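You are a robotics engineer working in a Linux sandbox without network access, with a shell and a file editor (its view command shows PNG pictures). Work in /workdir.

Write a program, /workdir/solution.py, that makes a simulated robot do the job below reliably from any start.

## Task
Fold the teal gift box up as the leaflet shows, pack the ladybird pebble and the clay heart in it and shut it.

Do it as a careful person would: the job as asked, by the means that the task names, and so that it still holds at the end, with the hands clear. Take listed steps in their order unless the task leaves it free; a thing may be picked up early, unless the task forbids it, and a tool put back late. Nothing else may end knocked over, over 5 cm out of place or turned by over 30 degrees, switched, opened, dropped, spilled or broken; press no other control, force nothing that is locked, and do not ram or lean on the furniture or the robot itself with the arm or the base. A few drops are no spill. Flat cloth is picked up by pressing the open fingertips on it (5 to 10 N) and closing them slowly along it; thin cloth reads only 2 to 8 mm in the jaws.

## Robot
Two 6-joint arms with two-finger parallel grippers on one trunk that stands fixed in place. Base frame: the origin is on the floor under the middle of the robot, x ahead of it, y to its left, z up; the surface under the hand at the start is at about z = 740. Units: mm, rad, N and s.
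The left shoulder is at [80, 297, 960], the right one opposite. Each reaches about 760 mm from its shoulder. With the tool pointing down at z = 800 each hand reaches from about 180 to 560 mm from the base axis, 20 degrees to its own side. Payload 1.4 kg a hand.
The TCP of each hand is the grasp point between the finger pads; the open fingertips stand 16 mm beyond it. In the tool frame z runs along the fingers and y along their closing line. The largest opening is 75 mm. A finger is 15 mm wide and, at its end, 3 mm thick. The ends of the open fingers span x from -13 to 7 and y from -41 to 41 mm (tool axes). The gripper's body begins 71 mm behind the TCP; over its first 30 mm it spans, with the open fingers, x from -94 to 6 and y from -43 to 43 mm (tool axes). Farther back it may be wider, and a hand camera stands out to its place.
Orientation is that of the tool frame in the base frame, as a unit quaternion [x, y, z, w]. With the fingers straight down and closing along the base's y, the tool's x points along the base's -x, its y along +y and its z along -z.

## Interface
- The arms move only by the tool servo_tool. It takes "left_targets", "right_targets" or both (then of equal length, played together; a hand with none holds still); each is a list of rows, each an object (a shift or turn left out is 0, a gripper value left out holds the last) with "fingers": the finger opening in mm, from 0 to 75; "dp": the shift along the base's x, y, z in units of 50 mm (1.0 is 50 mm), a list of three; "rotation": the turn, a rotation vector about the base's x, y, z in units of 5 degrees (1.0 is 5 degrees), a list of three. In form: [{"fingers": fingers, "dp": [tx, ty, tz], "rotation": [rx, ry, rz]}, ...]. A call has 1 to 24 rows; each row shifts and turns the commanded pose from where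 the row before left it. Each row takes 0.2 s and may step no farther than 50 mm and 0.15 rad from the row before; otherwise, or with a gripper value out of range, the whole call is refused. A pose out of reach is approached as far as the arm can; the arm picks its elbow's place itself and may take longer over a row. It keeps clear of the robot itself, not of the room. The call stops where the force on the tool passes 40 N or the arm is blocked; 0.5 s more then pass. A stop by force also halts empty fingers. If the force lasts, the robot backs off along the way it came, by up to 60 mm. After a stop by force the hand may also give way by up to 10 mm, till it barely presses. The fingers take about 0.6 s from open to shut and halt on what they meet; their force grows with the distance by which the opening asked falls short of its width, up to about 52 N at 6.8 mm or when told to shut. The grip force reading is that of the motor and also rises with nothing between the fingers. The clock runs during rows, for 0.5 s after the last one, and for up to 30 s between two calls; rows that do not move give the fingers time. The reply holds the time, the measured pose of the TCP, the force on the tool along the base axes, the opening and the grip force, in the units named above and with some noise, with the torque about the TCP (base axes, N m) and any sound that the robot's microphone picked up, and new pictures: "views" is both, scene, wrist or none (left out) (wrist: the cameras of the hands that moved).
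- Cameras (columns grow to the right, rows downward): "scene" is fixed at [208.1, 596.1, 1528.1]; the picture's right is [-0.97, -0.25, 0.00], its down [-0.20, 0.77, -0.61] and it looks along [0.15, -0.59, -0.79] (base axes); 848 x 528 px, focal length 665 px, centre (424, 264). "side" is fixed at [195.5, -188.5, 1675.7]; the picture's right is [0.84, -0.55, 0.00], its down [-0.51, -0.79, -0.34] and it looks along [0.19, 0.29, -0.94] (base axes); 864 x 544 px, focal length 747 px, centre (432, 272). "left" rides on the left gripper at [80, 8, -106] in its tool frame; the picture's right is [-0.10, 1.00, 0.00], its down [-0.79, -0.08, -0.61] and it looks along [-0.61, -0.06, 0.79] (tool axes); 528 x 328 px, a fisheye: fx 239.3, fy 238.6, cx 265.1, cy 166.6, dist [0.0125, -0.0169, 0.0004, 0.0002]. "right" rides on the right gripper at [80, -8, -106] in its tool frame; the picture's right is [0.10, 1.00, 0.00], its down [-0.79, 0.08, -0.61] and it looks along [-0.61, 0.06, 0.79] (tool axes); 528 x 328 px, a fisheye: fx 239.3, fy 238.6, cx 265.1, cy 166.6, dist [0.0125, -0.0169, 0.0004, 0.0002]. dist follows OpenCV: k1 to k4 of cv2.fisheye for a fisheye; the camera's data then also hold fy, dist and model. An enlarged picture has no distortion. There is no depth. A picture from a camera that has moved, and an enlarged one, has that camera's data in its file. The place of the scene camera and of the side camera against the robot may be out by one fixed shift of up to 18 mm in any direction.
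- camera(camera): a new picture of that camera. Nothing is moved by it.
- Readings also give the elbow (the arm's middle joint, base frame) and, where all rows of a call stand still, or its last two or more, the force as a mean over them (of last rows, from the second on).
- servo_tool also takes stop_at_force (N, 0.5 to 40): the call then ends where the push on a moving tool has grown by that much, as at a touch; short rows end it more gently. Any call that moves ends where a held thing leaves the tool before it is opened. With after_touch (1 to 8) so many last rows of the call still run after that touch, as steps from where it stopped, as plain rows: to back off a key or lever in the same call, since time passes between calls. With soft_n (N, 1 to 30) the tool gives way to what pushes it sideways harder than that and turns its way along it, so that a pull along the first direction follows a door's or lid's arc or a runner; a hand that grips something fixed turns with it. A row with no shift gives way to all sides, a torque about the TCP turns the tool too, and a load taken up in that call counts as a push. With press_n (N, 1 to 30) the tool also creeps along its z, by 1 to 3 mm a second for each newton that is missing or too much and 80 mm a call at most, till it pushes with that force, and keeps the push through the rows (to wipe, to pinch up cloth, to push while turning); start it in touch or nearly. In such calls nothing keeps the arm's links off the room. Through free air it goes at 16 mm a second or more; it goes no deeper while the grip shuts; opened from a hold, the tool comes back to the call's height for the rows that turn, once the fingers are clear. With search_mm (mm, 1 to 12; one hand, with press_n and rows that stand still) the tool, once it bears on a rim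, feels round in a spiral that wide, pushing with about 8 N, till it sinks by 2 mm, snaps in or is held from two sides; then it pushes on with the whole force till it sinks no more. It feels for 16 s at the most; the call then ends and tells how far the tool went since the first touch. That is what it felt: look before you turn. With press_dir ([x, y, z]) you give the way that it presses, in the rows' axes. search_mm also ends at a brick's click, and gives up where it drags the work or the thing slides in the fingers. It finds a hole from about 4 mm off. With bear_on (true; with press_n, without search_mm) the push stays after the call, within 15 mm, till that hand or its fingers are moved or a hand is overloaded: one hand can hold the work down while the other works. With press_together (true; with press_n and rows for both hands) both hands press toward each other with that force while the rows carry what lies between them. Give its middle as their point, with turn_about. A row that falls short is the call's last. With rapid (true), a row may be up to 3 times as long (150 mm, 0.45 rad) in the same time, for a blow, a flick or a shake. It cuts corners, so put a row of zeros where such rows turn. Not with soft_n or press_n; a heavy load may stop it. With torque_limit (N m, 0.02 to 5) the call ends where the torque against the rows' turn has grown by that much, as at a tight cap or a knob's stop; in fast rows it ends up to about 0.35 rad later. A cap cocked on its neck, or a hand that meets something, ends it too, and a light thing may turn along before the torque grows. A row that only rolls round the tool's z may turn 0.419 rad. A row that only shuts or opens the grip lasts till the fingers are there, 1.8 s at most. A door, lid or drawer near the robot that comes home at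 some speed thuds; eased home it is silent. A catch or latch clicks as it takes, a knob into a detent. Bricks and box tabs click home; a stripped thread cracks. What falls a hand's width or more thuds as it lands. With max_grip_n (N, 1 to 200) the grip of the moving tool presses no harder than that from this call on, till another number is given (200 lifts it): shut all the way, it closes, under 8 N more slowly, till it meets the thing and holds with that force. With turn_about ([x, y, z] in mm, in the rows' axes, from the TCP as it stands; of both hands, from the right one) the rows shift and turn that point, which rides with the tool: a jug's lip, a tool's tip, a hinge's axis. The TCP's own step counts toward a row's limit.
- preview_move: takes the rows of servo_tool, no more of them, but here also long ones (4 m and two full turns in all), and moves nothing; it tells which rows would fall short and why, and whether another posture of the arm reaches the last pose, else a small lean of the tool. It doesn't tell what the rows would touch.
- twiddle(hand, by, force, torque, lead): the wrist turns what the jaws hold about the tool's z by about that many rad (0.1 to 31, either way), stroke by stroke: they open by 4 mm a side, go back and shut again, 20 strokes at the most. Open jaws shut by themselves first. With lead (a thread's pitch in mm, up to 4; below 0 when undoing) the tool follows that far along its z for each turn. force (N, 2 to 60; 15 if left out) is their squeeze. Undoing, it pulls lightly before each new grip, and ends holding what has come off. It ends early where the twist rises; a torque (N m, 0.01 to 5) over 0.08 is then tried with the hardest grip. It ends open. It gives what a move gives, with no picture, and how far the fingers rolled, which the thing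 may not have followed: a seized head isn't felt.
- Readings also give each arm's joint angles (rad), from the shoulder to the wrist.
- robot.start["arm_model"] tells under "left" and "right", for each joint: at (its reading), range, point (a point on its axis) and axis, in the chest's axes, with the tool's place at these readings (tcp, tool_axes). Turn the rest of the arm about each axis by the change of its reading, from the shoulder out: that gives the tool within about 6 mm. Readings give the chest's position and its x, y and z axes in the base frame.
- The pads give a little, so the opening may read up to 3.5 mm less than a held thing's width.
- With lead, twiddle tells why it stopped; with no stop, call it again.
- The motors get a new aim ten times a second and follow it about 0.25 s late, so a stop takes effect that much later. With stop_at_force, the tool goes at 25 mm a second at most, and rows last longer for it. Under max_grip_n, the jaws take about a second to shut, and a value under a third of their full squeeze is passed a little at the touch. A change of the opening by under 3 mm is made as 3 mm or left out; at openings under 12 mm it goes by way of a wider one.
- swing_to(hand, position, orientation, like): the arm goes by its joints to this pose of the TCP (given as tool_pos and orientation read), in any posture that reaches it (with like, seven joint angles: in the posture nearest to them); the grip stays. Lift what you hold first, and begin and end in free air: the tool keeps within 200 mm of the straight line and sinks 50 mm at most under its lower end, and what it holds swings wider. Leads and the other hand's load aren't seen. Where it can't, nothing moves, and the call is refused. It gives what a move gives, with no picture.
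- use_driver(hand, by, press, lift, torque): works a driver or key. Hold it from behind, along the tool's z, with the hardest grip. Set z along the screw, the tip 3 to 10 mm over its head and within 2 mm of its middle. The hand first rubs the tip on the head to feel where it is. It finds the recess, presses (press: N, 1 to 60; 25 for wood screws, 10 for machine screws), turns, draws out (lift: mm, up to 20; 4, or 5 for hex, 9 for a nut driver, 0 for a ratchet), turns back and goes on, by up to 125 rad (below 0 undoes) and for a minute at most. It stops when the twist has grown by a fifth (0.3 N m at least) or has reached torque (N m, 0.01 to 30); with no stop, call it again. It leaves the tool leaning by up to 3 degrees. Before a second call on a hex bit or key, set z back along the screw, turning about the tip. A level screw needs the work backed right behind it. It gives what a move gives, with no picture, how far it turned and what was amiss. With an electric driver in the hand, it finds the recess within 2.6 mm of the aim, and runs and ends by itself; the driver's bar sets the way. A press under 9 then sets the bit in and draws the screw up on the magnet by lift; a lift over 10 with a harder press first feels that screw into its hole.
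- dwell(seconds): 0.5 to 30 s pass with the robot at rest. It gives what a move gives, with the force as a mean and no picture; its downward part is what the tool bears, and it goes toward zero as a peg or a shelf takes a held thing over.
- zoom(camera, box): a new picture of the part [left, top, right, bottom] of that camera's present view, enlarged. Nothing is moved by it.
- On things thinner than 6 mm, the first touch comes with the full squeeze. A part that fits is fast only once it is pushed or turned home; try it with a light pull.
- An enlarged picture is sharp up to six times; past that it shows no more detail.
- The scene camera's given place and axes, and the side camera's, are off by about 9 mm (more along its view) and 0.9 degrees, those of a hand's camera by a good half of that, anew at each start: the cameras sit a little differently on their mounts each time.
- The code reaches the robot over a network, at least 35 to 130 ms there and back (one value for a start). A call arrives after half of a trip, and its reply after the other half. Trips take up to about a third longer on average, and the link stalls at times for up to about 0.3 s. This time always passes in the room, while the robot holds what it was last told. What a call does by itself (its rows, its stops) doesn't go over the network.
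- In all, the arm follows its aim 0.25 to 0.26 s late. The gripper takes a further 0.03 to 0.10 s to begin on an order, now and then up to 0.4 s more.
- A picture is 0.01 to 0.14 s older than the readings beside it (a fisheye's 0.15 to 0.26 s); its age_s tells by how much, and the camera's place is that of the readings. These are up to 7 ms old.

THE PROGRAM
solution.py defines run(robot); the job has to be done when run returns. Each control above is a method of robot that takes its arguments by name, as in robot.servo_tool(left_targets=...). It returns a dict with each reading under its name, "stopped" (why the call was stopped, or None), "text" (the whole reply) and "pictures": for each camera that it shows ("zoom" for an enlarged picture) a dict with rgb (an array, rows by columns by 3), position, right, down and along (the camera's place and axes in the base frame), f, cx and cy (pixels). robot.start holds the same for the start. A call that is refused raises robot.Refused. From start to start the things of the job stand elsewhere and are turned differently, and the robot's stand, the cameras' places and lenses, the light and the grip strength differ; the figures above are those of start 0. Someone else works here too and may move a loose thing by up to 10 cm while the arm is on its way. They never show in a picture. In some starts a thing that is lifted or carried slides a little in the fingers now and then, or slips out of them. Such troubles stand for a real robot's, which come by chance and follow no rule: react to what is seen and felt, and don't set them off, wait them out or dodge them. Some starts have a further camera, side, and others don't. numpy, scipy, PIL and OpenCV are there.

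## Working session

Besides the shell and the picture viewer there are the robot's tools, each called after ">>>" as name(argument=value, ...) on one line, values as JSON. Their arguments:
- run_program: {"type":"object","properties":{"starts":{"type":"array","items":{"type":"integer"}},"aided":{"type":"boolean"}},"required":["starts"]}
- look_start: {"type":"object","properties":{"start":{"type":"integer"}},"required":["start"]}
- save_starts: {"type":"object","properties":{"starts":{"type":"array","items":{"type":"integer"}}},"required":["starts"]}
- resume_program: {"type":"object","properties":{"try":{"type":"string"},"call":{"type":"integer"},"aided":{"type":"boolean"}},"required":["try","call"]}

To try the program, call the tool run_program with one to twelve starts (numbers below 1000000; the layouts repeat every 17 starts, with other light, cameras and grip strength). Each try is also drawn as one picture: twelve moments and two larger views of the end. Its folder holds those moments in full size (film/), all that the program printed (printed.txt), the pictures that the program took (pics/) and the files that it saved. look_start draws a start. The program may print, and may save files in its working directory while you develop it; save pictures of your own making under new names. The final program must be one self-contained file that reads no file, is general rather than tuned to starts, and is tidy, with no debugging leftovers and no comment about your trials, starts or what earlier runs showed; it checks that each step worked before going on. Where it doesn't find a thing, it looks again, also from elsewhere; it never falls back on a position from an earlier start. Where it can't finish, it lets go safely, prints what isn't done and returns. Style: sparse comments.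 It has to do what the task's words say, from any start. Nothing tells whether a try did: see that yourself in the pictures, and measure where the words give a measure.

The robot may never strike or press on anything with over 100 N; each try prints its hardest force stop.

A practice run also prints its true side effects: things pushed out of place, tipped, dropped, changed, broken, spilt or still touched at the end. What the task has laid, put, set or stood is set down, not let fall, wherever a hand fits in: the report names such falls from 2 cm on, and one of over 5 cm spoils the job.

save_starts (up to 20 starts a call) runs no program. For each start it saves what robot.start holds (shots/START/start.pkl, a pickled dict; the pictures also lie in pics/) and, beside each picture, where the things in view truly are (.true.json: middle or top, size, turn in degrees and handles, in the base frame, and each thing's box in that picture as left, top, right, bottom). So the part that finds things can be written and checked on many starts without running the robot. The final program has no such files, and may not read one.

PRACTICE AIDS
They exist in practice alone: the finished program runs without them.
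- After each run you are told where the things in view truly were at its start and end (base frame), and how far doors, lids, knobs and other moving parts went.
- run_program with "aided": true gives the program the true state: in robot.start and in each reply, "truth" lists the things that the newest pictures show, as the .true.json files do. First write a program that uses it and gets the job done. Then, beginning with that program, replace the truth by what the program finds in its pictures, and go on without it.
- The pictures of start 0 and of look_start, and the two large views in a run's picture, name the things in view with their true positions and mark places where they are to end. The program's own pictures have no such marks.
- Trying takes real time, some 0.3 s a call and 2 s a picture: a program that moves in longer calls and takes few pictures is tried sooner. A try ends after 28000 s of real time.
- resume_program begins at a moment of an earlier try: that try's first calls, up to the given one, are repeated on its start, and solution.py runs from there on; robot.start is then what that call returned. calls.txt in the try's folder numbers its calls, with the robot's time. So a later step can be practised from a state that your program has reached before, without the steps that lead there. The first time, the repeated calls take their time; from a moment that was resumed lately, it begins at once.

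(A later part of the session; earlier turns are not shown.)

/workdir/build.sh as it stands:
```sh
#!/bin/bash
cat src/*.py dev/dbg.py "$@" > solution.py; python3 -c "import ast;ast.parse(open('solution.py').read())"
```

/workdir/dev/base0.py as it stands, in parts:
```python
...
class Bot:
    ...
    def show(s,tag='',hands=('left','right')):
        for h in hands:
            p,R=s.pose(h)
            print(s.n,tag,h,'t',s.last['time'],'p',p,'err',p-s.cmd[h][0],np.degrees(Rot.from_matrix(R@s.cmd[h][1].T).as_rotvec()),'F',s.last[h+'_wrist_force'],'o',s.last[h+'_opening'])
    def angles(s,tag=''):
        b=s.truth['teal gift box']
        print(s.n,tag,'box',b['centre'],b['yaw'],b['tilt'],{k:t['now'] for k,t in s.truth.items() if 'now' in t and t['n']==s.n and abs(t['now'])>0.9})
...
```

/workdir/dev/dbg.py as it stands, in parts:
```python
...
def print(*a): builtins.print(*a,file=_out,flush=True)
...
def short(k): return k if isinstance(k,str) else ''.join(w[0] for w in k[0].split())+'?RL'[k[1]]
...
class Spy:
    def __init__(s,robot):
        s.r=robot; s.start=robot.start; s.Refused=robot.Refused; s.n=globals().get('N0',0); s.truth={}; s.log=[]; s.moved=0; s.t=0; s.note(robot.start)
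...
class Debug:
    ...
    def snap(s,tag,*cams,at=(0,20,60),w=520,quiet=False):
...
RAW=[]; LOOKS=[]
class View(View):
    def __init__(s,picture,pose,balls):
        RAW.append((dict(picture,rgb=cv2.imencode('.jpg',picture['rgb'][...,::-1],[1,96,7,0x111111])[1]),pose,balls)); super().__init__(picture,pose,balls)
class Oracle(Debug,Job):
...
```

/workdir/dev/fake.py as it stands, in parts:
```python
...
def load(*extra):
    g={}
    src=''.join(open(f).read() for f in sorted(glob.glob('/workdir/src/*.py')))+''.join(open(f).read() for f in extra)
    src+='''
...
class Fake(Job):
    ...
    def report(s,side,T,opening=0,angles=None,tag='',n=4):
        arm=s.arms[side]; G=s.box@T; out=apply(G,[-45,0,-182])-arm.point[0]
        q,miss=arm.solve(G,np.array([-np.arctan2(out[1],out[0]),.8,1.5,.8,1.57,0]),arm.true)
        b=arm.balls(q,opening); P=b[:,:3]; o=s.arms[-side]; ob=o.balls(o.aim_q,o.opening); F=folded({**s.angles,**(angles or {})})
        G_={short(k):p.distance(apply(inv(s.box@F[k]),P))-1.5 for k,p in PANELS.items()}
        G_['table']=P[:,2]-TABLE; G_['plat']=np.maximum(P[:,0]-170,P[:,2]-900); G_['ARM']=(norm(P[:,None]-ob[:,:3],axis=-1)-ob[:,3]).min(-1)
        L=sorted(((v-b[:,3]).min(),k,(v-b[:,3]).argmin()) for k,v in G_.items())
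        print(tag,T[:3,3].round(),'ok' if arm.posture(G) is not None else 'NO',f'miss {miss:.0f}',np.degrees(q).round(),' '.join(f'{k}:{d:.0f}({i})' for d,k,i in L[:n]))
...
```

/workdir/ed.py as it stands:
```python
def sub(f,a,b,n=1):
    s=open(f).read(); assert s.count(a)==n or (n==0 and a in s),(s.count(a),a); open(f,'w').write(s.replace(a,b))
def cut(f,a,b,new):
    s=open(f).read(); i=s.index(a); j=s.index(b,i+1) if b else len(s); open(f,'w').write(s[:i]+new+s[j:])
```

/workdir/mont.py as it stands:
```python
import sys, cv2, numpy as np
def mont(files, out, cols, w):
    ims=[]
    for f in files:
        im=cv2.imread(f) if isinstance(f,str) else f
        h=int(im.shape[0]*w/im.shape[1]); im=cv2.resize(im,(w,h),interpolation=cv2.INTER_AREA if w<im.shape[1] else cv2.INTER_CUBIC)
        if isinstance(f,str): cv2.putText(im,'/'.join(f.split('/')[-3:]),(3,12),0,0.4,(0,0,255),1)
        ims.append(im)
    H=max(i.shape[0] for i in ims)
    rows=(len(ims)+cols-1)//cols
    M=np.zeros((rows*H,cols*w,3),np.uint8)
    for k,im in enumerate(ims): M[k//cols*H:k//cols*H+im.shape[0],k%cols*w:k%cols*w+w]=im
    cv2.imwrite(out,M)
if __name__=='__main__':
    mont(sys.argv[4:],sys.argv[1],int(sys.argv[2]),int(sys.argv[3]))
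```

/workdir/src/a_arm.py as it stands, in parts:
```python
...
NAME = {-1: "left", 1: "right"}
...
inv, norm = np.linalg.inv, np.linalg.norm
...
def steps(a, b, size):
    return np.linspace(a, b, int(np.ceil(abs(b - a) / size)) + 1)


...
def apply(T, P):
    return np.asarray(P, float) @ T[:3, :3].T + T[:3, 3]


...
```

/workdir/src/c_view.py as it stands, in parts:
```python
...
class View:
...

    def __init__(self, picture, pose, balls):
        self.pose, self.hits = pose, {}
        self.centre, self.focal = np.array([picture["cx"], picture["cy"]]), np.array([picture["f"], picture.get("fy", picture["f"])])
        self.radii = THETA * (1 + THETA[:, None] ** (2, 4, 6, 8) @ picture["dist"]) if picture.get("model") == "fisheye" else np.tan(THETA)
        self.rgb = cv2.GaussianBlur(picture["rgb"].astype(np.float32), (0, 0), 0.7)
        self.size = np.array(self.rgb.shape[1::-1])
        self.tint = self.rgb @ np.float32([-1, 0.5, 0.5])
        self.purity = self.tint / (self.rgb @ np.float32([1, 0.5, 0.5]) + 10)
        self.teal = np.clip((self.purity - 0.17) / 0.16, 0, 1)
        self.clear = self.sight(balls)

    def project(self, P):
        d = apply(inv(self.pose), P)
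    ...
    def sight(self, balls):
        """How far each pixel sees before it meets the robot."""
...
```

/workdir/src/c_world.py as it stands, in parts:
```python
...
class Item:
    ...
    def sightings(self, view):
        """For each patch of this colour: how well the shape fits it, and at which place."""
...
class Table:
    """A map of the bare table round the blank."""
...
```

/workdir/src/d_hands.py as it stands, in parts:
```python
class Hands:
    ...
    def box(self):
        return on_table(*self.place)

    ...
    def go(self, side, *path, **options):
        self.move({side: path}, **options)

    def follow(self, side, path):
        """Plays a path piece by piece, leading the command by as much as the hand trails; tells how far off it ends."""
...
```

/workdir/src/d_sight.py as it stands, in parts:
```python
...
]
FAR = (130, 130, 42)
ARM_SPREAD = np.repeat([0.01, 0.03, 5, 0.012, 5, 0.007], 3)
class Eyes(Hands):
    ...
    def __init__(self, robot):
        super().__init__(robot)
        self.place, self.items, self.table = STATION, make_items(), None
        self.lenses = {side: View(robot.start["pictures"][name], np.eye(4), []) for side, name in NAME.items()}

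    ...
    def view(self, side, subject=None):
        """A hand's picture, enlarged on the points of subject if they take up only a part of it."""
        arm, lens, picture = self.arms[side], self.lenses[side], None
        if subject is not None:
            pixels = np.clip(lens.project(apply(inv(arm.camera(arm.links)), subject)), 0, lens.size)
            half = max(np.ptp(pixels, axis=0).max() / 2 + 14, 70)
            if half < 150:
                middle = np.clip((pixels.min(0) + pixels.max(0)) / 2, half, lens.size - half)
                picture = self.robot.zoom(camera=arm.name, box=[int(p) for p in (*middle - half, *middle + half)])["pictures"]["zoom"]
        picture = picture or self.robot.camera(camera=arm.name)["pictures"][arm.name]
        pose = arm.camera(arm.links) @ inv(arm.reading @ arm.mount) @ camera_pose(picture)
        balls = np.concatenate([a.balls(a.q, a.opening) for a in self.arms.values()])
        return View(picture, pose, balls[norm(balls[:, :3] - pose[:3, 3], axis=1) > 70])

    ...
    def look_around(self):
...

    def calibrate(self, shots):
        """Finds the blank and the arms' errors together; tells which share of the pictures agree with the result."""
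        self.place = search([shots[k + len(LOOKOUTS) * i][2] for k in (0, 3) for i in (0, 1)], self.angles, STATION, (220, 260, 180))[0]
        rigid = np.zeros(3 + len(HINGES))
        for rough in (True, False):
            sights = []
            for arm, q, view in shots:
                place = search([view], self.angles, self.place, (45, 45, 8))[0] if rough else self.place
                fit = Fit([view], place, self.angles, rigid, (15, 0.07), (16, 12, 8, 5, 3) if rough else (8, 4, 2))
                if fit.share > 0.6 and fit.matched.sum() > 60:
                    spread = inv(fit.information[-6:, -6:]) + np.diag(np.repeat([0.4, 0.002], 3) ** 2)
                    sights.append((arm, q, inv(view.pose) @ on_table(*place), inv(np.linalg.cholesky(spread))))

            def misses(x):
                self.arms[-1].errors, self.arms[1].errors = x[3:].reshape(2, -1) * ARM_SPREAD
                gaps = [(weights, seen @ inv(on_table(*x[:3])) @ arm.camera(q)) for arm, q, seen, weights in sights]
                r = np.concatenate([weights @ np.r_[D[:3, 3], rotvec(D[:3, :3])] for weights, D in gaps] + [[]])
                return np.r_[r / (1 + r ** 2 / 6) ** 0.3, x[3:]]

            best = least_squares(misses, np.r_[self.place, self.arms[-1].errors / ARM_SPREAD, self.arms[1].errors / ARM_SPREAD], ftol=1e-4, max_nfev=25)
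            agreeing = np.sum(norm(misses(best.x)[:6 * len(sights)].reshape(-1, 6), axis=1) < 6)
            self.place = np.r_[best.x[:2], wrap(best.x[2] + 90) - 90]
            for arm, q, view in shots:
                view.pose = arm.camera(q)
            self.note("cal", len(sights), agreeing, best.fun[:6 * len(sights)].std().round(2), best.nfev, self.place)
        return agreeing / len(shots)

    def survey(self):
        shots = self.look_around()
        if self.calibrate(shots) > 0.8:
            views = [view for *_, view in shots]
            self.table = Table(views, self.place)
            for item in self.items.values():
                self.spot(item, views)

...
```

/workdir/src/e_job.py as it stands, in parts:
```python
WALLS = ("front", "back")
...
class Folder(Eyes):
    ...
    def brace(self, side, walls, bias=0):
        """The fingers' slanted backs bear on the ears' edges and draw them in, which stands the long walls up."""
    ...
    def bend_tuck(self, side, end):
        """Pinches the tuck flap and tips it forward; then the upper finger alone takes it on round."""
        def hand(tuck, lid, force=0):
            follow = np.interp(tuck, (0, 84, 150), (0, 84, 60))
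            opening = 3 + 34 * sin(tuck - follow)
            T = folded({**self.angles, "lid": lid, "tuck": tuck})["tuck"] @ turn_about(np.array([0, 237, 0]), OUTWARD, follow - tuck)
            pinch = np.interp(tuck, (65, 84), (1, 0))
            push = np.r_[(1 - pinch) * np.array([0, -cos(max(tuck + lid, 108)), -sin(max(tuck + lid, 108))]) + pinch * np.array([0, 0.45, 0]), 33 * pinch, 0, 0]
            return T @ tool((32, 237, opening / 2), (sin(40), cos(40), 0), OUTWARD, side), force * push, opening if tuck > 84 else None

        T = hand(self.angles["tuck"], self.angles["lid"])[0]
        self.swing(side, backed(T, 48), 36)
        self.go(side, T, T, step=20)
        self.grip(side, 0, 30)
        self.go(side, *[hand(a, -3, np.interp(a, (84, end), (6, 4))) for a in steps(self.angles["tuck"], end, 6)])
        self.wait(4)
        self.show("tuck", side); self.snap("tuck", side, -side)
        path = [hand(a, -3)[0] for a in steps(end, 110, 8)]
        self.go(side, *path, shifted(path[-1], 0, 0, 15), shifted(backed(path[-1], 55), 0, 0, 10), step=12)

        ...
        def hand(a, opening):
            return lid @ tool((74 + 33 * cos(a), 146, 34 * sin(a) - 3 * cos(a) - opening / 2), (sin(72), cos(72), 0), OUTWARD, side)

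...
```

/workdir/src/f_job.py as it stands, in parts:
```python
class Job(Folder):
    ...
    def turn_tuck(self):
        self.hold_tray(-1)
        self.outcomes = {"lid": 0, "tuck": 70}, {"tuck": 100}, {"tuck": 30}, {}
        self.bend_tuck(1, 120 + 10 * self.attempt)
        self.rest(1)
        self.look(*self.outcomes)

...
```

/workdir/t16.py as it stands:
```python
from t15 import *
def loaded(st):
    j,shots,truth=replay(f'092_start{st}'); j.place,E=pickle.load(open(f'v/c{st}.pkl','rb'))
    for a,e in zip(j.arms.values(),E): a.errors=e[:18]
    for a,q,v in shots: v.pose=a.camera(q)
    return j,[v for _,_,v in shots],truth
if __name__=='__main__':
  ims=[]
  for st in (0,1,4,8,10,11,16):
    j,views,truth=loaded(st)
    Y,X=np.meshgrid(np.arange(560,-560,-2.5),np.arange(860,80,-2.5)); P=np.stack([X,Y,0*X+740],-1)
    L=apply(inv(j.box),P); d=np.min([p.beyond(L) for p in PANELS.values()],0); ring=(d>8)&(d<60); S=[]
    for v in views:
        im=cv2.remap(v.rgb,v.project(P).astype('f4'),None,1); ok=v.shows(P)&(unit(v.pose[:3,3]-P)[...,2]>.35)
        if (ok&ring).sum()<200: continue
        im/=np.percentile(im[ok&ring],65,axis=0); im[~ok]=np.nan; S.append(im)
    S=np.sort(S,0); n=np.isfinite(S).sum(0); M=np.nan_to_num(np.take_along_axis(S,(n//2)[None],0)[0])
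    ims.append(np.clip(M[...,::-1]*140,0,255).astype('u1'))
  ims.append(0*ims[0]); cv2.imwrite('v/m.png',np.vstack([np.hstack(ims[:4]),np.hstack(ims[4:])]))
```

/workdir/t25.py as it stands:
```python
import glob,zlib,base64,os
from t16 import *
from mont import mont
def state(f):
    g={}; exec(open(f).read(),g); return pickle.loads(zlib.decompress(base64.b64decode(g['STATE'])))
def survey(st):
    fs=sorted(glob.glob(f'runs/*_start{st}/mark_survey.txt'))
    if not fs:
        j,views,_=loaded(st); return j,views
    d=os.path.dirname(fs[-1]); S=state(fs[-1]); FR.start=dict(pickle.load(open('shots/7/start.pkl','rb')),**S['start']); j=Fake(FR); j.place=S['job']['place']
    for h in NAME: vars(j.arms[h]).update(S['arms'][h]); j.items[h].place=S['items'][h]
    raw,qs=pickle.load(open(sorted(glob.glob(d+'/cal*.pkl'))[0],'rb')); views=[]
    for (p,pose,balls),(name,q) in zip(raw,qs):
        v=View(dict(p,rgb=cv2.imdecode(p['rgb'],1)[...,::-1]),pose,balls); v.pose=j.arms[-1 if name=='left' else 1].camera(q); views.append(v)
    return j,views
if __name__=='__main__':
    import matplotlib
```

```bash
cd /workdir && python3 - <<'E'
from ed import *
sub('src/c_view.py','''    def __init__(self, picture, pose, balls):''','''    def __init__(self, picture, pose, balls, gain=1):''')
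sub('src/c_view.py','''        self.size = np.array(self.rgb.shape[1::-1])
        self.tint''','''        self.size = np.array(self.rgb.shape[1::-1])
        self.clear = self.sight(balls)
        self.develop(gain)

    def develop(self, gain):
        self.rgb *= gain
        self.tint''')
sub('src/c_view.py','''0.16, 0, 1)
        self.clear = self.sight(balls)
''','''0.16, 0, 1)
''')
sub('src/d_sight.py','''FAR = (130''','''GREY = np.array([0.97, 1, 0.985])
FAR = (130''')
sub('src/d_sight.py','''        self.lenses =''','''        self.gains = dict.fromkeys(NAME, 1)
        self.lenses =''')
sub('src/d_sight.py','''axis=1) > 70])''','''axis=1) > 70], self.gains[side])''')
sub('src/d_sight.py','''    def calibrate(self''','''    def balance(self, side, views):
        """Takes out a camera's colour cast, going by the pale surfaces round the blank."""
        rgb = np.reshape([view.rgb[::4, ::4] for view in views], (-1, 3))
        pale = rgb[rgb.min(1) > 0.6 * rgb.max(1) + 15]
        gain = GREY / np.median(pale / pale[:, 1:2], 0)
        self.gains[side] *= gain
        for view in views:
            view.develop(gain)

    def calibrate(self''')
sub('src/d_sight.py','''        shots = self.look_around()
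''','''        shots = self.look_around()
        for side in NAME:
            self.balance(side, [view for arm, _, view in shots if arm is self.arms[side]])
''')
sub('dev/dbg.py','''    def __init__(s,picture,pose,balls):
        RAW.append((dict(picture,rgb=cv2.imencode('.jpg',picture['rgb'][...,::-1],[1,96,7,0x111111])[1]),pose,balls)); super().__init__(picture,pose,balls)''','''    def __init__(s,picture,pose,balls,gain=1):
        RAW.append((dict(picture,gain=gain,rgb=cv2.imencode('.jpg',picture['rgb'][...,::-1],[1,96,7,0x111111])[1]),pose,balls)); super().__init__(picture,pose,balls,gain)''')
E
cat > t42.py <<'E'
from t25 import *
def hsv(c): return cv2.cvtColor(np.float32(c).reshape(-1,1,3),cv2.COLOR_RGB2HSV).reshape(-1,3)
for st in [0,5,10,16,20,26,31,33,36,44,45,49,50,52]:
    j,views=survey(st); line=f'{st}'
    for rnd in (0,1):
        for h,it in j.items.items():
            S=sorted([s for v in views for s in it.sightings(v)],reverse=True)
            good=[s[0] for s in S if norm(np.subtract(s[1:3],S[0][1:3]))<30]; bad=[s[0] for s in S if norm(np.subtract(s[1:3],S[0][1:3]))>30]
            line+=f' {"?HP"[h]} n={len(good)} {np.round(good[:3],2).tolist()} other {max(bad,default=0):.2f}'
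        if not rnd: j.balance(-1,views[:13]); j.balance(1,views[13:]); line+=' ->'
    print(line)
E
python3 t42.py; python3 sm.py 128_start44 . 14; python3 sm.py 128_start45 . 14; grep -n "tuck" runs/128_start4[5-8]/out.txt | grep '#' | cut -c1-200
```

```text
0 P n=10 [0.97, 0.97, 0.96] other 0.65 H n=20 [0.94, 0.93, 0.93] other 0.86 -> P n=10 [0.97, 0.96, 0.96] other 0.69 H n=20 [0.95, 0.94, 0.93] other 0.86
5 P n=12 [0.95, 0.94, 0.94] other 0.86 H n=16 [0.93, 0.85, 0.83] other 0.90 -> P n=12 [0.95, 0.94, 0.94] other 0.68 H n=16 [0.94, 0.94, 0.93] other 0.88
10 P n=17 [0.97, 0.97, 0.96] other 0.00 H n=13 [0.92, 0.91, 0.9] other 0.86 -> P n=17 [0.97, 0.96, 0.95] other 0.00 H n=13 [0.94, 0.94, 0.93] other 0.86
16 P n=13 [0.97, 0.95, 0.93] other 0.66 H n=17 [0.94, 0.93, 0.93] other 0.87 -> P n=13 [0.95, 0.95, 0.94] other 0.64 H n=18 [0.94, 0.94, 0.94] other 0.85
20 P n=8 [0.96, 0.94, 0.94] other 0.77 H n=22 [0.95, 0.95, 0.94] other 0.87 -> P n=8 [0.95, 0.94, 0.94] other 0.77 H n=22 [0.95, 0.95, 0.95] other 0.88
26 P n=15 [0.97, 0.95, 0.95] other 0.62 H n=4 [0.87, 0.86, 0.85] other 0.84 -> P n=15 [0.96, 0.96, 0.96] other 0.69 H n=15 [0.91, 0.91, 0.91] other 0.88
31 P n=13 [0.96, 0.94, 0.94] other 0.61 H n=13 [0.94, 0.93, 0.9] other 0.85 -> P n=13 [0.95, 0.94, 0.94] other 0.54 H n=13 [0.94, 0.93, 0.91] other 0.86
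33 P n=14 [0.97, 0.95, 0.95] other 0.51 H n=19 [0.94, 0.94, 0.93] other 0.87 -> P n=14 [0.96, 0.96, 0.96] other 0.57 H n=19 [0.94, 0.94, 0.94] other 0.87
36 P n=23 [0.97, 0.96, 0.95] other 0.40 H n=10 [0.93, 0.91, 0.9] other 0.84 -> P n=23 [0.97, 0.97, 0.96] other 0.00 H n=12 [0.92, 0.92, 0.92] other 0.85
44 P n=17 [0.97, 0.97, 0.96] other 0.00 H n=12 [0.93, 0.92, 0.92] other 0.84 -> P n=17 [0.96, 0.96, 0.96] other 0.25 H n=12 [0.95, 0.94, 0.94] other 0.84
45 P n=12 [0.94, 0.94, 0.93] other 0.81 H n=19 [0.94, 0.92, 0.91] other 0.89 -> P n=12 [0.93, 0.93, 0.93] other 0.74 H n=19 [0.94, 0.93, 0.92] other 0.88
49 P n=15 [0.96, 0.96, 0.95] other 0.40 H n=9 [0.86, 0.82, 0.8] other 0.85 -> P n=15 [0.96, 0.96, 0.96] other 0.51 H n=12 [0.93, 0.92, 0.92] other 0.86
50 P n=14 [0.94, 0.93, 0.93] other 0.53 H n=18 [0.92, 0.92, 0.91] other 0.86 -> P n=14 [0.95, 0.94, 0.94] other 0.58 H n=18 [0.94, 0.93, 0.93] other 0.85
52 P n=18 [0.97, 0.96, 0.96] other 0.78 H n=14 [0.92, 0.88, 0.88] other 0.87 -> P n=18 [0.96, 0.96, 0.95] other 0.73 H n=14 [0.92, 0.92, 0.9] other 0.85
== runs/128_start44
392 turn_ears [417 -19 -86]
398 ear [426, -23] -87 0 back=54 beL=172
404 turn_ear [417 -18 -86] beL=100 | feR=10 beR=5 BAD
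409 ear [426, -23] -87 0 front=66 feL=170 beL=100
415 turn_ear [417 -19 -86] front=66 feL=99 beL=100 | back=-2 feR=10 beR=5 BAD
422 turn_ears [417 -19 -86] | feR=10 beR=5 BAD
trouble: the left arm can't reach [466 38 828]
433 recover [416 -19 -86]
trouble: the left arm can't reach [465 38 828]
439 recover [416 -19 -86] feL=99
trouble: the left arm can't reach [465 38 828]
445 recover [416 -19 -86] feL=99
trouble: the left arm can't reach [465 39 828]
ABORT
== runs/128_start45
479 hold_tray [428 -7.2 -89] | tR=-5 iR=5
487 tuck [426, -3.0] -88 0 lid=4 tuck=66
494 turn_tuck [428 -6.8 -89] back=91 tuck=37 | err [ 2.4 0.9 -0.2] iR=5
501 tuck [426, -3.0] -88 0 tuck=66
508 turn_tuck [428 -6.9 -89] tuck=41 | err [ 2. 0.7 -0.2] iR=5
515 tuck [426, -3.0] -88 0 lid=3 tuck=62
522 turn_tuck [428 -6.8 -89] | iR=5
529 tuck [426, -2.0] -88 0 lid=4 tuck=55
536 turn_tuck [428 -7.2 -89] | err [2.2 1.1 0.1] iR=5
544 tuck [425, -3.0] -89 0 tuck=58
551 turn_tuck [427 -7.2 -89] tuck=46 | err [ 2.1 1.1 -0.4] iL=4 iR=5
559 tuck [425, -3.0] -89 0 tuck=59
566 turn_tuck [427 -7.2 -89] tuck=50 | iL=4 iR=5
TROUBLE it didn't work out
runs/128_start45/out.txt:119:   # 485 tuck R p [ 33.1  30.5 145.8] err [ 1.1  7.8 15.1] F [-0.3 -1.4  2.1] o 29.3 g 1.7
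runs/128_start45/out.txt:122:   # 499 tuck R p [ 32.2  30.5 143.9] err [ 0.2 10.1 20.5] F [-0.7 -2.2  3.1] o 34.6 g 2.2
runs/128_start45/out.txt:125:   # 513 tuck R p [ 31.2  33.4 141.7] err [-0.8 12.1 23.8] F [-0.8 -1.   1.3] o 36.5 g 1.5
runs/128_start45/out.txt:128:   # 527 tuck R p [ 33.7  40.3 137.5] err [ 1.7 16.2 23.1] F [ 0.6 -0.7  0.2] o 35.7 g 2.2
runs/128_start45/out.txt:131:   # 542 tuck R p [ 34.3  44.6 136.7] err [ 2.3 15.7 25. ] F [ 0.6 -2.9  4.1] o 36.9 g 1.0
runs/128_start45/out.txt:134:   # 557 tuck R p [ 35.9  50.  136. ] err [ 3.9 15.5 25.7] F [-0.1 -2.7  1.9] o 35.3 g 0.4
runs/128_start46/out.txt:139:   # 525 tuck R p [ 33.4  28.7 138.2] err [1.4 4.6 7.2] F [ 1.  -2.8  1.4] o 29.3 g 2.0
runs/128_start47/out.txt:115:   # 503 tuck R p [ 33.3  31.5 149.3] err [ 1.3  9.1 18.6] F [ 0.1 -2.3  2.3] o 29.1 g 2.1
runs/128_start47/out.txt:118:   # 517 tuck R p [ 34.2  33.4 144.8] err [ 2.2 12.5 21.2] F [-0.7 -1.9  1.8] o 34.2 g 2.6
runs/128_start47/out.txt:121:   # 531 tuck R p [ 34.9  36.2 142.9] err [ 2.9 15.3 25. ] F [ 0.4 -1.1  1.8] o 34.7 g 2.0
runs/128_start48/out.txt:119:   # 471 tuck R p [ 34.6  28.4 137. ] err [2.6 5.7 6.2] F [ 0.1 -2.   1.6] o 28.8 g 1.9
```

```bash
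cd /workdir && ls runs/128_start45/*tuck*.jpg runs/128_start48/*tuck*.jpg; grep -h -E "^[0-9]+ +(tuck|turn_tuck)" runs/128_start*/out.txt runs/11[0-5]_start*/out.txt | sed -E 's/\[[^]]*\]//g; s/ (feL|beL|oL|tL|iL|feR|beR|oR|tR|iR)=-?[0-9]+//g' | cut -c1-70 | paste - - | head -60
```

```text
runs/128_start45/p486_tuck.jpg
runs/128_start45/p487_tuck.jpg
runs/128_start45/p494_turn_tuck.jpg
runs/128_start45/p500_tuck.jpg
runs/128_start45/p501_tuck.jpg
runs/128_start45/p508_turn_tuck.jpg
runs/128_start45/p514_tuck.jpg
runs/128_start45/p515_tuck.jpg
runs/128_start45/p522_turn_tuck.jpg
runs/128_start45/p528_tuck.jpg
runs/128_start45/p529_tuck.jpg
runs/128_start45/p536_turn_tuck.jpg
runs/128_start45/p543_tuck.jpg
runs/128_start45/p544_tuck.jpg
runs/128_start45/p551_turn_tuck.jpg
runs/128_start45/p558_tuck.jpg
runs/128_start45/p559_tuck.jpg
runs/128_start45/p566_turn_tuck.jpg
runs/128_start48/p472_tuck.jpg
runs/128_start48/p473_tuck.jpg
runs/128_start48/p480_turn_tuck.jpg
487   tuck  -88.0 0 lid=4 tuck=66	494 turn_tuck  back=91 tuck=37 | err  lid=2 sh 0.91  
501   tuck  -88.0 0 tuck=66	508 turn_tuck  tuck=41 | err  sh 0.92  
515   tuck  -88.0 0 lid=3 tuck=62	522 turn_tuck  | err  sh 0.91  
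529   tuck  -88.0 0 lid=4 tuck=55	536 turn_tuck  | err  sh 0.92  
544   tuck  -89.0 0 lid=2 tuck=58	551 turn_tuck  tuck=46 | err  sh 0.92  
559   tuck  -89.0 0 tuck=59	566 turn_tuck  tuck=50 | err  sh 0.91  
527   tuck  -91.0 0 lid=-6 tuck=110 wL=-4	534 turn_tuck  back=90 tuck=63 wL=-4 | err  back=-2 lid=3 tuck=-3 wL=4
505   tuck  -90.0 0 lid=-5 tuck=81	512 turn_tuck  back=91 tuck=46 | err  lid=2 sh 0.92  
519   tuck  -90.0 0 back=88 lid=-8 tuck=89	526 turn_tuck  tuck=51 | err  sh 0.92  
533   tuck  -90.0 0 back=87 lid=-9 tuck=94	540 turn_tuck  tuck=55 | err  tuck=-2 sh 0.92  
473   tuck  -87.0 0 lid=-6 tuck=112	480 turn_tuck  back=90 tuck=64 | err  tuck=-3 sh 0.91  
571   tuck  -88.0 0 lid=-3 tuck=76	577 turn_tuck  back=91 tuck=42 | err  sh 0.89  
584   tuck  -88.0 0 back=88 lid=-7 tuck=82	591 turn_tuck  tuck=46 | err  sh 0.93  
598   tuck  -88.0 0 back=87 lid=-9 tuck=101	605 turn_tuck  tuck=58 | err  sh 0.88  
499   tuck  -91.0 0 lid=-4 tuck=79	506 turn_tuck  back=91 tuck=44 | err  sh 0.93  
513   tuck  -92.0 0 back=88 lid=-7 tuck=98	520 turn_tuck  tuck=56 | err  tuck=3 sh 0.92  
478   tuck  -90.0 0 lid=-9 tuck=110	485 turn_tuck  back=90 lid=-3 tuck=64 | err  back=-2 lid=2 tuck=-5 wL=
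494   tuck  -92.0 0 lid=-5 tuck=105	501 turn_tuck  tuck=59 | err  tuck=-3 sh 0.91  
510   tuck  -87.0 0 lid=-4 tuck=78	517 turn_tuck  back=91 tuck=44 | err   sh 0.93  
524   tuck  -87.0 0 back=88 lid=-8 tuck=98	531 turn_tuck  tuck=56 | err  tuck=2 sh 0.93  
433   tuck  -89.0 0 lid=-4 tuck=79	440 turn_tuck  back=91 tuck=44 | err  sh 0.93  
447   tuck  -89.0 0 back=88 lid=-7 tuck=100	454 turn_tuck  tuck=57 | err  sh 0.95  
498   tuck  -88.0 0 lid=-3 tuck=76	505 turn_tuck  back=91 tuck=42 | err  sh 0.94  
512   tuck  -88.0 0 back=88 lid=-6 tuck=82	519 turn_tuck  tuck=46 | err  sh 0.96  
526   tuck  -88.0 0 back=87 lid=-9 tuck=105	533 turn_tuck  tuck=61 | err  sh 0.96  
479   tuck  -85.0 0 lid=-6 tuck=79	485 turn_tuck  back=91 tuck=44 | err  back=-2 lid=3 wL=2 sh 0.92  
492   tuck  -85.0 0 lid=-9 tuck=99	499 turn_tuck  tuck=57 | err  wL=2 sh 0.93  
537   tuck  -90.0 0 lid=-6 tuck=81	544 turn_tuck  back=91 tuck=46 | err  sh 0.93  
551   tuck  -90.0 0 back=88 lid=-6 tuck=112	558 turn_tuck  tuck=64 | err  tuck=-3 sh 0.94  
577   tuck  -87.0 0 tuck=72	583 turn_tuck  back=91 tuck=40 | err  back=-2 lid=3 wR=2 sh 0.91  
590   tuck  -87.0 0 lid=-3 tuck=74	597 turn_tuck  tuck=43 | err  wR=2 sh 0.92  
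604   tuck  -87.0 0 back=87 lid=-10 tuck=101	611 turn_tuck  tuck=58 | err  tuck=-2 sh 0.93  
567   tuck  -90.0 0 tuck=72	574 turn_tuck  back=91 tuck=39 | err  back=-2 lid=3 wL=2 sh 0.92  
581   tuck  -90.0 0 lid=-7 tuck=103	588 turn_tuck  tuck=59 | err  wL=2 sh 0.92  
487   tuck  -88.0 0 lid=-5 tuck=80	494 turn_tuck  back=91 tuck=45 | err  sh 0.91  
501   tuck  -88.0 0 lid=-4 tuck=76	508 turn_tuck  | err  sh 0.91  
515   tuck  -88.0 0 back=87 lid=-10 tuck=103	522 turn_tuck  tuck=59 | err  sh 0.92  
510   tuck  -89.0 0 tuck=68	517 turn_tuck  back=91 tuck=37 | err  sh 0.91  BAD
524   tuck  -89.0 0 back=89 lid=-4 tuck=76	531 turn_tuck  tuck=42 | err  sh 0.93  BAD
538   tuck  -90.0 0 back=87 lid=-9 tuck=102	545 turn_tuck  tuck=59 | err  tuck=-2 sh 0.93  BAD
```

```bash
cd /workdir && rm -f v/m.png; python3 mont.py v/m.png 2 640 runs/128_start45/p48[67]_tuck.jpg runs/128_start45/p55[89]_tuck.jpg runs/128_start48/p47[23]_tuck.jpg
```

```text
(no output)
```

View /workdir/v/m.png

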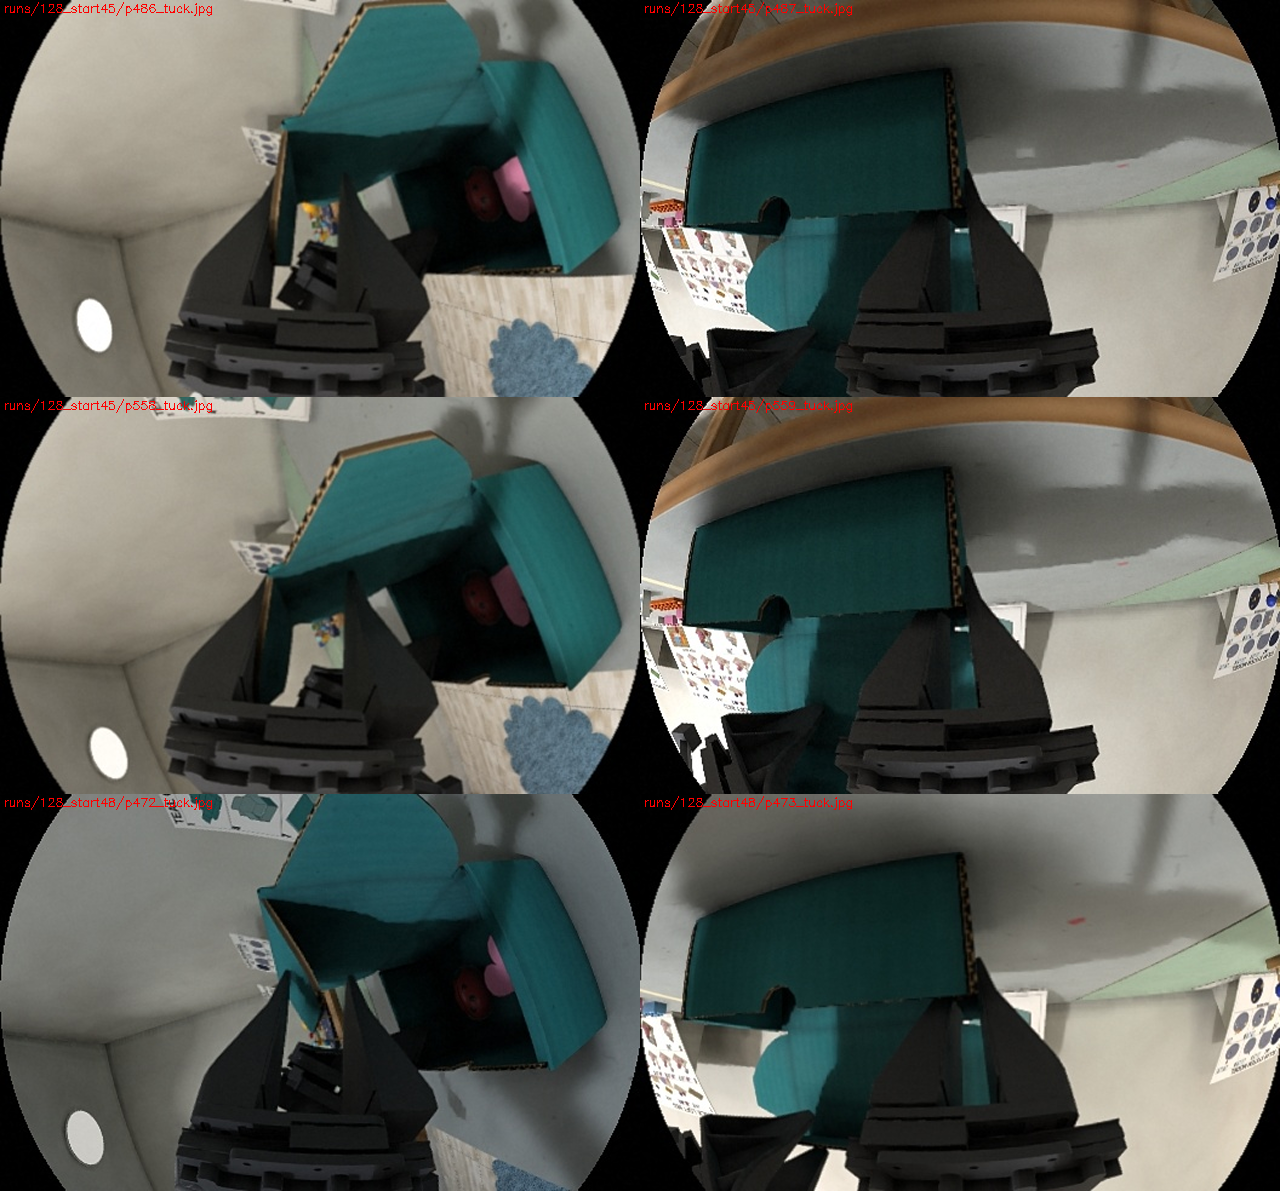

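```bash
cd /workdir && grep MARK runs/128_start45/out.txt runs/128_start44/out.txt runs/128_start47/out.txt| grep -E "pack|ears"; python3 - <<'E'
from ed import *
sub('src/e_job.py','''        self.go(side, *[hand(a, -3, np.interp(a, (84, end), (6, 4))) for a in steps(self.angles["tuck"], end, 6)])''','''        self.follow(side, [hand(a, -3, np.interp(a, (84, end), (6, 4))) for a in steps(self.angles["tuck"], end, 3)])''')
E
cat > dev/x4.py <<'E'
def main(j):
    note=j.note
    def n(*a):
        j.snap('f',1); j.show('f',1); note(*a)
    j.note=n
    j.turn_tuck()
E
./build.sh runs/128_start45/mark_pack_items.txt dev/x4.py
```

```text
runs/128_start45/out.txt:MARK turn_ears 308 t=544 cpu=26
runs/128_start45/out.txt:MARK pack_items 471 t=830 cpu=38
runs/128_start44/out.txt:MARK turn_ears 422 t=772 cpu=32
runs/128_start47/out.txt:MARK turn_ears 329 t=598 cpu=27
runs/128_start47/out.txt:MARK pack_items 489 t=886 cpu=39
```

>>> resume_program(try="128_start45", call=471, aided=true)

```text
start 45: the program ran to its end; ended at 886 s after 50 calls; force stops 0; side effects: gift box left side is still touched; gift box left inner is still touched; gift box flap is still touched; picture: runs/130_start45/film.png
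truly, at the start (base frame, mm): teal gift box middle [487.0, 58.0, 741.0], turned -80.0 degrees; ladybird pebble middle [484.0, 374.0, 751.0], turned 109.0 degrees; teal gift box inside top [491.0, 59.0, 743.0], turned -80.0 degrees; clay heart middle [560.0, -196.0, 748.0], turned -106.0 degrees; teal gift box left front ear middle [393.0, 144.0, 741.0], turned to -0.0 degrees (shut 90.0, open 0.0); teal gift box left wall top middle [462.0, 204.0, 741.0], turned to -0.0 degrees (shut 90.0, open 0.0); teal gift box left outer wall middle [468.0, 170.0, 741.0], turned to -0.0 degrees (shut 90.0, open 0.0); teal gift box left inner wall middle [456.0, 236.0, 741.0], turned to -0.0 degrees (shut 90.0, open 0.0); teal gift box front wall middle [409.0, 44.0, 741.0], turned to 0.0 degrees (shut 90.0, open 0.0); teal gift box left back ear middle [547.0, 171.0, 741.0], turned to 0.0 degrees (shut 90.0, open 0.0); white one-by-four window frame middle [472.0, -393.0, 761.0], turned 93.0 degrees; black one-by-two brick middle [468.0, -474.0, 752.0], turned -88.0 degrees; teal gift box back wall middle [566.0, 72.0, 741.0], turned to -0.0 degrees (shut 90.0, open 0.0); teal gift box right front ear middle [428.0, -55.0, 741.0], turned to -0.0 degrees (shut 90.0, open 0.0); teal gift box left lid wing middle [626.0, 178.0, 741.0], turned to 0.0 degrees (shut 90.0, open 0.0); teal gift box right outer wall middle [507.0, -54.0, 741.0], turned to -0.0 degrees (shut 90.0, open 0.0)
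truly, at the end (base frame, mm): teal gift box middle [426.0, 0.0, 741.0], turned -89.0 degrees; ladybird pebble middle [426.0, 26.0, 754.0], turned -178.0 degrees; teal gift box inside top [430.0, 0.0, 743.0], turned -89.0 degrees; clay heart middle [424.0, -20.0, 751.0], turned 139.0 degrees; teal gift box left front ear middle [397.0, 79.0, 770.0], turned to 89.5 degrees (shut 90.0, open 0.0); teal gift box left wall top middle [424.0, 80.0, 802.0], turned to 91.1 degrees (shut 90.0, open 0.0); teal gift box left inner wall middle [424.0, 76.0, 773.0], turned to 89.3 degrees (shut 90.0, open 0.0); teal gift box left outer wall middle [424.0, 83.0, 772.0], turned to 89.9 degrees (shut 90.0, open 0.0); teal gift box left back ear middle [453.0, 80.0, 771.0], turned to 89.5 degrees (shut 90.0, open 0.0); teal gift box front wall middle [377.0, -2.0, 772.0], turned to 90.2 degrees (shut 90.0, open 0.0); teal gift box left lid wing middle [480.0, 95.0, 849.0], turned to -1.4 degrees (shut 90.0, open 0.0); teal gift box back wall middle [476.0, 1.0, 772.0], turned to 88.3 degrees (shut 90.0, open 0.0); teal gift box lid middle [482.0, 1.0, 850.0], turned to -4.2 degrees (shut 90.0, open 0.0); teal gift box tuck flap middle [460.0, 1.0, 894.0], turned to 101.8 degrees (shut 90.0, open 0.0); teal gift box right inner wall middle [428.0, -77.0, 772.0], turned to 86.2 degrees (shut 90.0, open 0.0); teal gift box right front ear middle [401.0, -81.0, 770.0], turned to 89.4 degrees (shut 90.0, open 0.0)
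truly, parts that move: teal gift box left front ear turns from 90 (shut) to 0 (open) degrees: -0 at the start, -0 to 171.9 on the way, 89.5 at the end; teal gift box left wall top turns from 90 (shut) to 0 (open) degrees: -0 at the start, -0.3 to 92.7 on the way, 91.1 at the end; teal gift box left outer wall turns from 90 (shut) to 0 (open) degrees: -0 at the start, -1 to 90.4 on the way, 89.9 at the end; teal gift box left inner wall turns from 90 (shut) to 0 (open) degrees: -0 at the start, -0 to 137.4 on the way, 89.3 at the end; teal gift box front wall turns from 90 (shut) to 0 (open) degrees: 0 at the start, 0 to 123.3 on the way, 90.2 at the end; teal gift box left back ear turns from 90 (shut) to 0 (open) degrees: 0 at the start, -1 to 167.3 on the way, 89.5 at the end; teal gift box back wall turns from 90 (shut) to 0 (open) degrees: -0 at the start, -0 to 93 on the way, 88.3 at the end; teal gift box right front ear turns from 90 (shut) to 0 (open) degrees: -0 at the start, -0 to 171.9 on the way, 89.4 at the end
```

```bash
cd /workdir && cut -c1-170 runs/130_start45/out.txt | tail -52; ls -d runs/129*
```

```text
480 hold_tray [428.6  -4.8 -89.7] iL=90 tR=93 iR=86 | err [ 1.8  0.7 -0.2] lid=2 iL=2 tR=-5 iR=5 sh 0.91  
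485   f [426.0, 0.0, 742.0] -89.0 0 lid=-7 tuck=10 iL=89 tR=93
   # 485 f R p [ 32.   65.2 190.1] err [0.  7.3 1. ] F [-1.5  5.7  2.2] o 2.3 g 29.2
485 follow [ 32.   57.9 189.2] miss [-0.  -7.3 -0.9] lead [0. 0. 0.]
487   f [426.0, 0.0, 741.0] -89.0 0 lid=-2 tuck=14 iL=89 tR=93
   # 487 f R p [ 33.2  53.7 190.4] err [1.2 5.1 2.3] F [-1.4  3.8  1.5] o 2.3 g 29.2
487 follow [ 32.   53.  188.7] miss [-1.2 -0.7 -1.8] lead [-0.  -4.4 -0.6]
489   f [426.0, 0.0, 741.0] -89.0 0 lid=-3 tuck=24 iL=89 tR=93
   # 489 f R p [ 33.1  49.2 189.1] err [1.8 5.9 3.3] F [-1.6  4.2  2.6] o 2.3 g 29.6
489 follow [ 32.   48.1 187.5] miss [-1.1 -1.1 -1.7] lead [-0.7 -4.8 -1.6]
491   f [426.0, 0.0, 742.0] -89.0 0 lid=-2 tuck=32 iL=89 tR=93
   # 491 f R p [ 31.8  42.8 187.3] err [1.1 4.7 4.5] F [-1.1  2.7  2.1] o 2.3 g 29.4
491 follow [ 32.   43.5 185.5] miss [ 0.2  0.7 -1.8] lead [-1.4 -5.4 -2.6]
493   f [426.0, 0.0, 741.0] -89.0 0 lid=-2 tuck=41 iL=89 tR=93
   # 493 f R p [ 33.   38.9 184.8] err [2.2 4.7 5.6] F [-3.   4.6  1.2] o 2.3 g 29.5
493 follow [ 32.   39.2 182.9] miss [-1.   0.3 -1.9] lead [-1.2 -5.  -3.7]
495   f [426.0, 0.0, 742.0] -89.0 0 lid=-3 tuck=50 iL=89 tR=93
   # 495 f R p [ 31.1  36.  181.4] err [0.9 5.4 6.6] F [-0.4  1.4  0.6] o 2.3 g 29.5
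495 follow [ 32.   35.4 179.6] miss [ 0.9 -0.6 -1.8] lead [-1.8 -4.8 -4.9]
497   f [426.0, 0.0, 742.0] -89.0 0 lid=-2 tuck=58 iL=89 tR=93
   # 497 f R p [ 31.7  30.2 177.2] err [1.  3.2 7.4] F [ 0.3 -0.6  4.6] o 2.3 g 29.4
497 follow [ 32.   32.1 175.8] miss [ 0.3  2.  -1.4] lead [-1.3 -5.2 -5.9]
499   f [426.0, 0.0, 742.0] -89.0 0 lid=-2 tuck=68 iL=89 tR=93
   # 499 f R p [ 31.9  27.7 171.7] err [1.  2.2 6.9] F [0.9 0.3 3.6] o 2.3 g 29.1
499 follow [ 32.   29.5 171.5] miss [ 0.1  1.8 -0.2] lead [-1.1 -4.  -6.8]
501   f [426.0, 0.0, 741.0] -89.0 0 lid=-2 tuck=77 iL=89 tR=93
   # 501 f R p [ 31.6  24.9 164.5] err [0.7 0.3 4.5] F [0.6 0.1 7.5] o 2.3 g 28.8
501 follow [ 32.   27.5 166.9] miss [0.4 2.6 2.4] lead [-1.1 -2.9 -6.9]
503   f [426.0, 0.0, 741.0] -89.0 0 tuck=85 iL=89 tR=93
   # 503 f R p [ 33.2  25.2 156.1] err [ 2.   0.4 -0.2] F [0.1 0.1 7.2] o 4.9 g 2.5
503 follow [ 32.   26.2 161.7] miss [-1.2  1.   5.6] lead [-0.8 -1.4 -5.4]
505   f [426.0, 0.0, 741.0] -89.0 0 tuck=86 iL=89 tR=93
   # 505 f R p [ 32.6  24.7 153. ] err [2.1 1.  1.7] F [ 0.5 -0.9  3.8] o 11.8 g 2.8
505 follow [ 32.   24.5 153.4] miss [-0.6 -0.2  0.4] lead [-1.5 -0.8 -2.1]
507   f [426.0, 0.0, 741.0] -89.0 0 lid=-2 tuck=89 iL=89 tR=93
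   # 507 f R p [ 32.9  25.8 150.3] err [2.8 3.4 6.9] F [-0.2 -2.1  3.9] o 16.0 g 2.3
507 follow [ 32.   23.3 145.2] miss [-0.9 -2.5 -5. ] lead [-1.9 -0.9 -1.9]
509   f [426.0, 0.0, 741.0] -89.0 0 lid=-4 tuck=93 iL=89 tR=93
   # 509 f R p [ 32.3  27.  146.2] err [ 2.7  6.8 13.4] F [ 1.1 -1.9  2.9] o 22.4 g 2.8
509 follow [ 32.   22.6 137.6] miss [-0.3 -4.4 -8.6] lead [-2.4 -2.4 -4.9]
511   f [426.0, 0.0, 741.0] -89.0 0 lid=-4 tuck=108 iL=89 tR=93
   # 511 f R p [ 32.4  28.  138.7] err [ 3.  10.5 18. ] F [ 0.8 -2.9  2.1] o 27.4 g 2.2
511 follow [ 32.   22.5 130.7] miss [-0.4 -5.4 -8. ] lead [ -2.6  -5.  -10. ]
   # 512 tuck R p [ 32.5  26.8 135.1] err [ 3.1  9.4 14.4] F [ 0.7 -2.8  3.1] o 27.4 g 1.9
514   tuck [426.0, 0.0, 741.0] -89.0 0 lid=-3 tuck=116 iL=89 tR=93
521 turn_tuck [429.   -4.7 -89.2] lid=-4 tuck=102 iL=89 iR=86 | err [ 1.9  0.2 -0.2] iL=2 iR=5 sh 0.93  ls: cannot access 'runs/129*': No such file or directory
```

```bash
cd /workdir && cat > t43.py <<'E'
from t25 import *
def at(d,tag):
    S=state(f'runs/{d}/mark_{tag}.txt'); FR.start=dict(pickle.load(open('shots/7/start.pkl','rb')),**S['start']); j=Fake(FR)
    vars(j).update(S['job']); j.table=Table.__new__(Table); vars(j.table).update(S['table'])
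    for h in NAME: vars(j.arms[h]).update(S['arms'][h]); j.arms[h].q=j.arms[h].aim_q; j.arms[h].opening=0; j.items[h].place=S['items'][h]
    return j
if __name__=='__main__':
    j=at('128_start44','turn_ears'); print(j.place,j.station,{short(k):round(v) for k,v in j.angles.items()}); print(np.degrees(j.arms[-1].range).T)
    sw=j.swing
    def swing(side,goal,*a,**k):
        j.report(side,goal); print(apply(j.box@goal,[[88, 0, -132], [-45, 0, -110], [-45, 0, -182]]))
    j.swing=swing
    for w in (['back'],['front'],WALLS): j.brace(-1,w)
E
python3 t43.py; cat t27.py
```

```text
[417.4 -19.  273.3] [420. -20. -90.] {'front': 66, 'back': 58, 'lid': 2, 'tuck': 0, 'feL': 100, 'beL': 100, 'wL': 1, 'oL': 0, 'tL': 0, 'iL': 21, 'feR': 100, 'beR': 95, 'wR': 2, 'oR': 0, 'tR': 0, 'iR': 20}
[[-148.  -88.    2.  -88.    2. -118.]
 [ 173.  118.  175.   88.  178.  118.]]
 [-55.  52.  88.] NO miss 0 [ 14.  38. 115.  -7.  48. 114.] beL:24(1) wL:31(15) lid:38(1) back:40(3)
[[419.6  71.7 976.2]
 [447.4 148.5 869. ]
 [430.3 200.1 916.2]]
 [-55. -47.  89.] ok miss 0 [ 17.  33. 122.  10.  40. 110.] feL:24(1) front:37(3) iL:57(24) beL:73(3)
[[370.8  72.9 982.3]
 [376.3 144.8 868.4]
 [380.3 198.4 916.3]]
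 [-53.   2.  88.] ok miss 0 [ 15.  40. 108.  19.  40. 107.] feL:31(1) beL:33(1) wL:52(19) iL:56(24)
[[419.   74.2 981.8]
 [424.4 146.1 867.9]
 [428.5 199.7 915.9]]
from t25 import *
import traceback
G=Fake.play.__globals__; G['print']=lambda *a:None
for st in map(int,sys.argv[1:]):
    j,views=survey(st); j.table=Table(views,j.place)
    for it in j.items.values(): j.spot(it,views)
    worst={}; B=j.table.balls
    for a in j.arms.values():
        a.q=a.aim_q
        def tg(goal,load,a=a,f=a.target):
            r=f(goal,load); b=a.balls(a.aim_q,a.opening); d=(norm(b[:,None,:3]-B[:,:3],axis=-1)-B[:,3]).min(1)-b[:,3]
            fr=sys._getframe(1)
            while fr.f_code.co_name in('move','go','swing','<listcomp>','visit'): fr=fr.f_back
            k=fr.f_code.co_name+a.name[0]; worst[k]=min(worst.get(k,(999,0)),(round(d.min()),int(d.argmin()))); return r
        a.target=tg
    j.spot=lambda *a:True; j.view=lambda *a:None
    def carry(item,side,s,e,h,f=j.carry):
        Y=inv(s)@on_table(*item.place); f(item,side,s,e,h); E=e@Y; item.place=np.r_[E[:2,3],np.degrees(np.arctan2(E[1,0],E[0,0]))]; log.append(f'{item.name[:4]}{"?RL"[side]}{np.degrees(np.arccos(-s[2,2])):.0f}>{item.place[:2].round()}')
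    j.carry=carry; log=[]
    try:
        for side in NAME:
            for l in LOOKOUTS:
                t=j.table; j.table=None; j.visit(side,l,75); j.table=t
        worst={'S'+k:v for k,v in worst.items()}
        for f in Job.STEPS: f(j)
    except Exception as e: print('  FAIL',[x.name for x in traceback.extract_tb(e.__traceback__)][1:],e)
    print(st,j.station,j.outset,*log,{k:v for k,v in worst.items() if v[0]<25})
```

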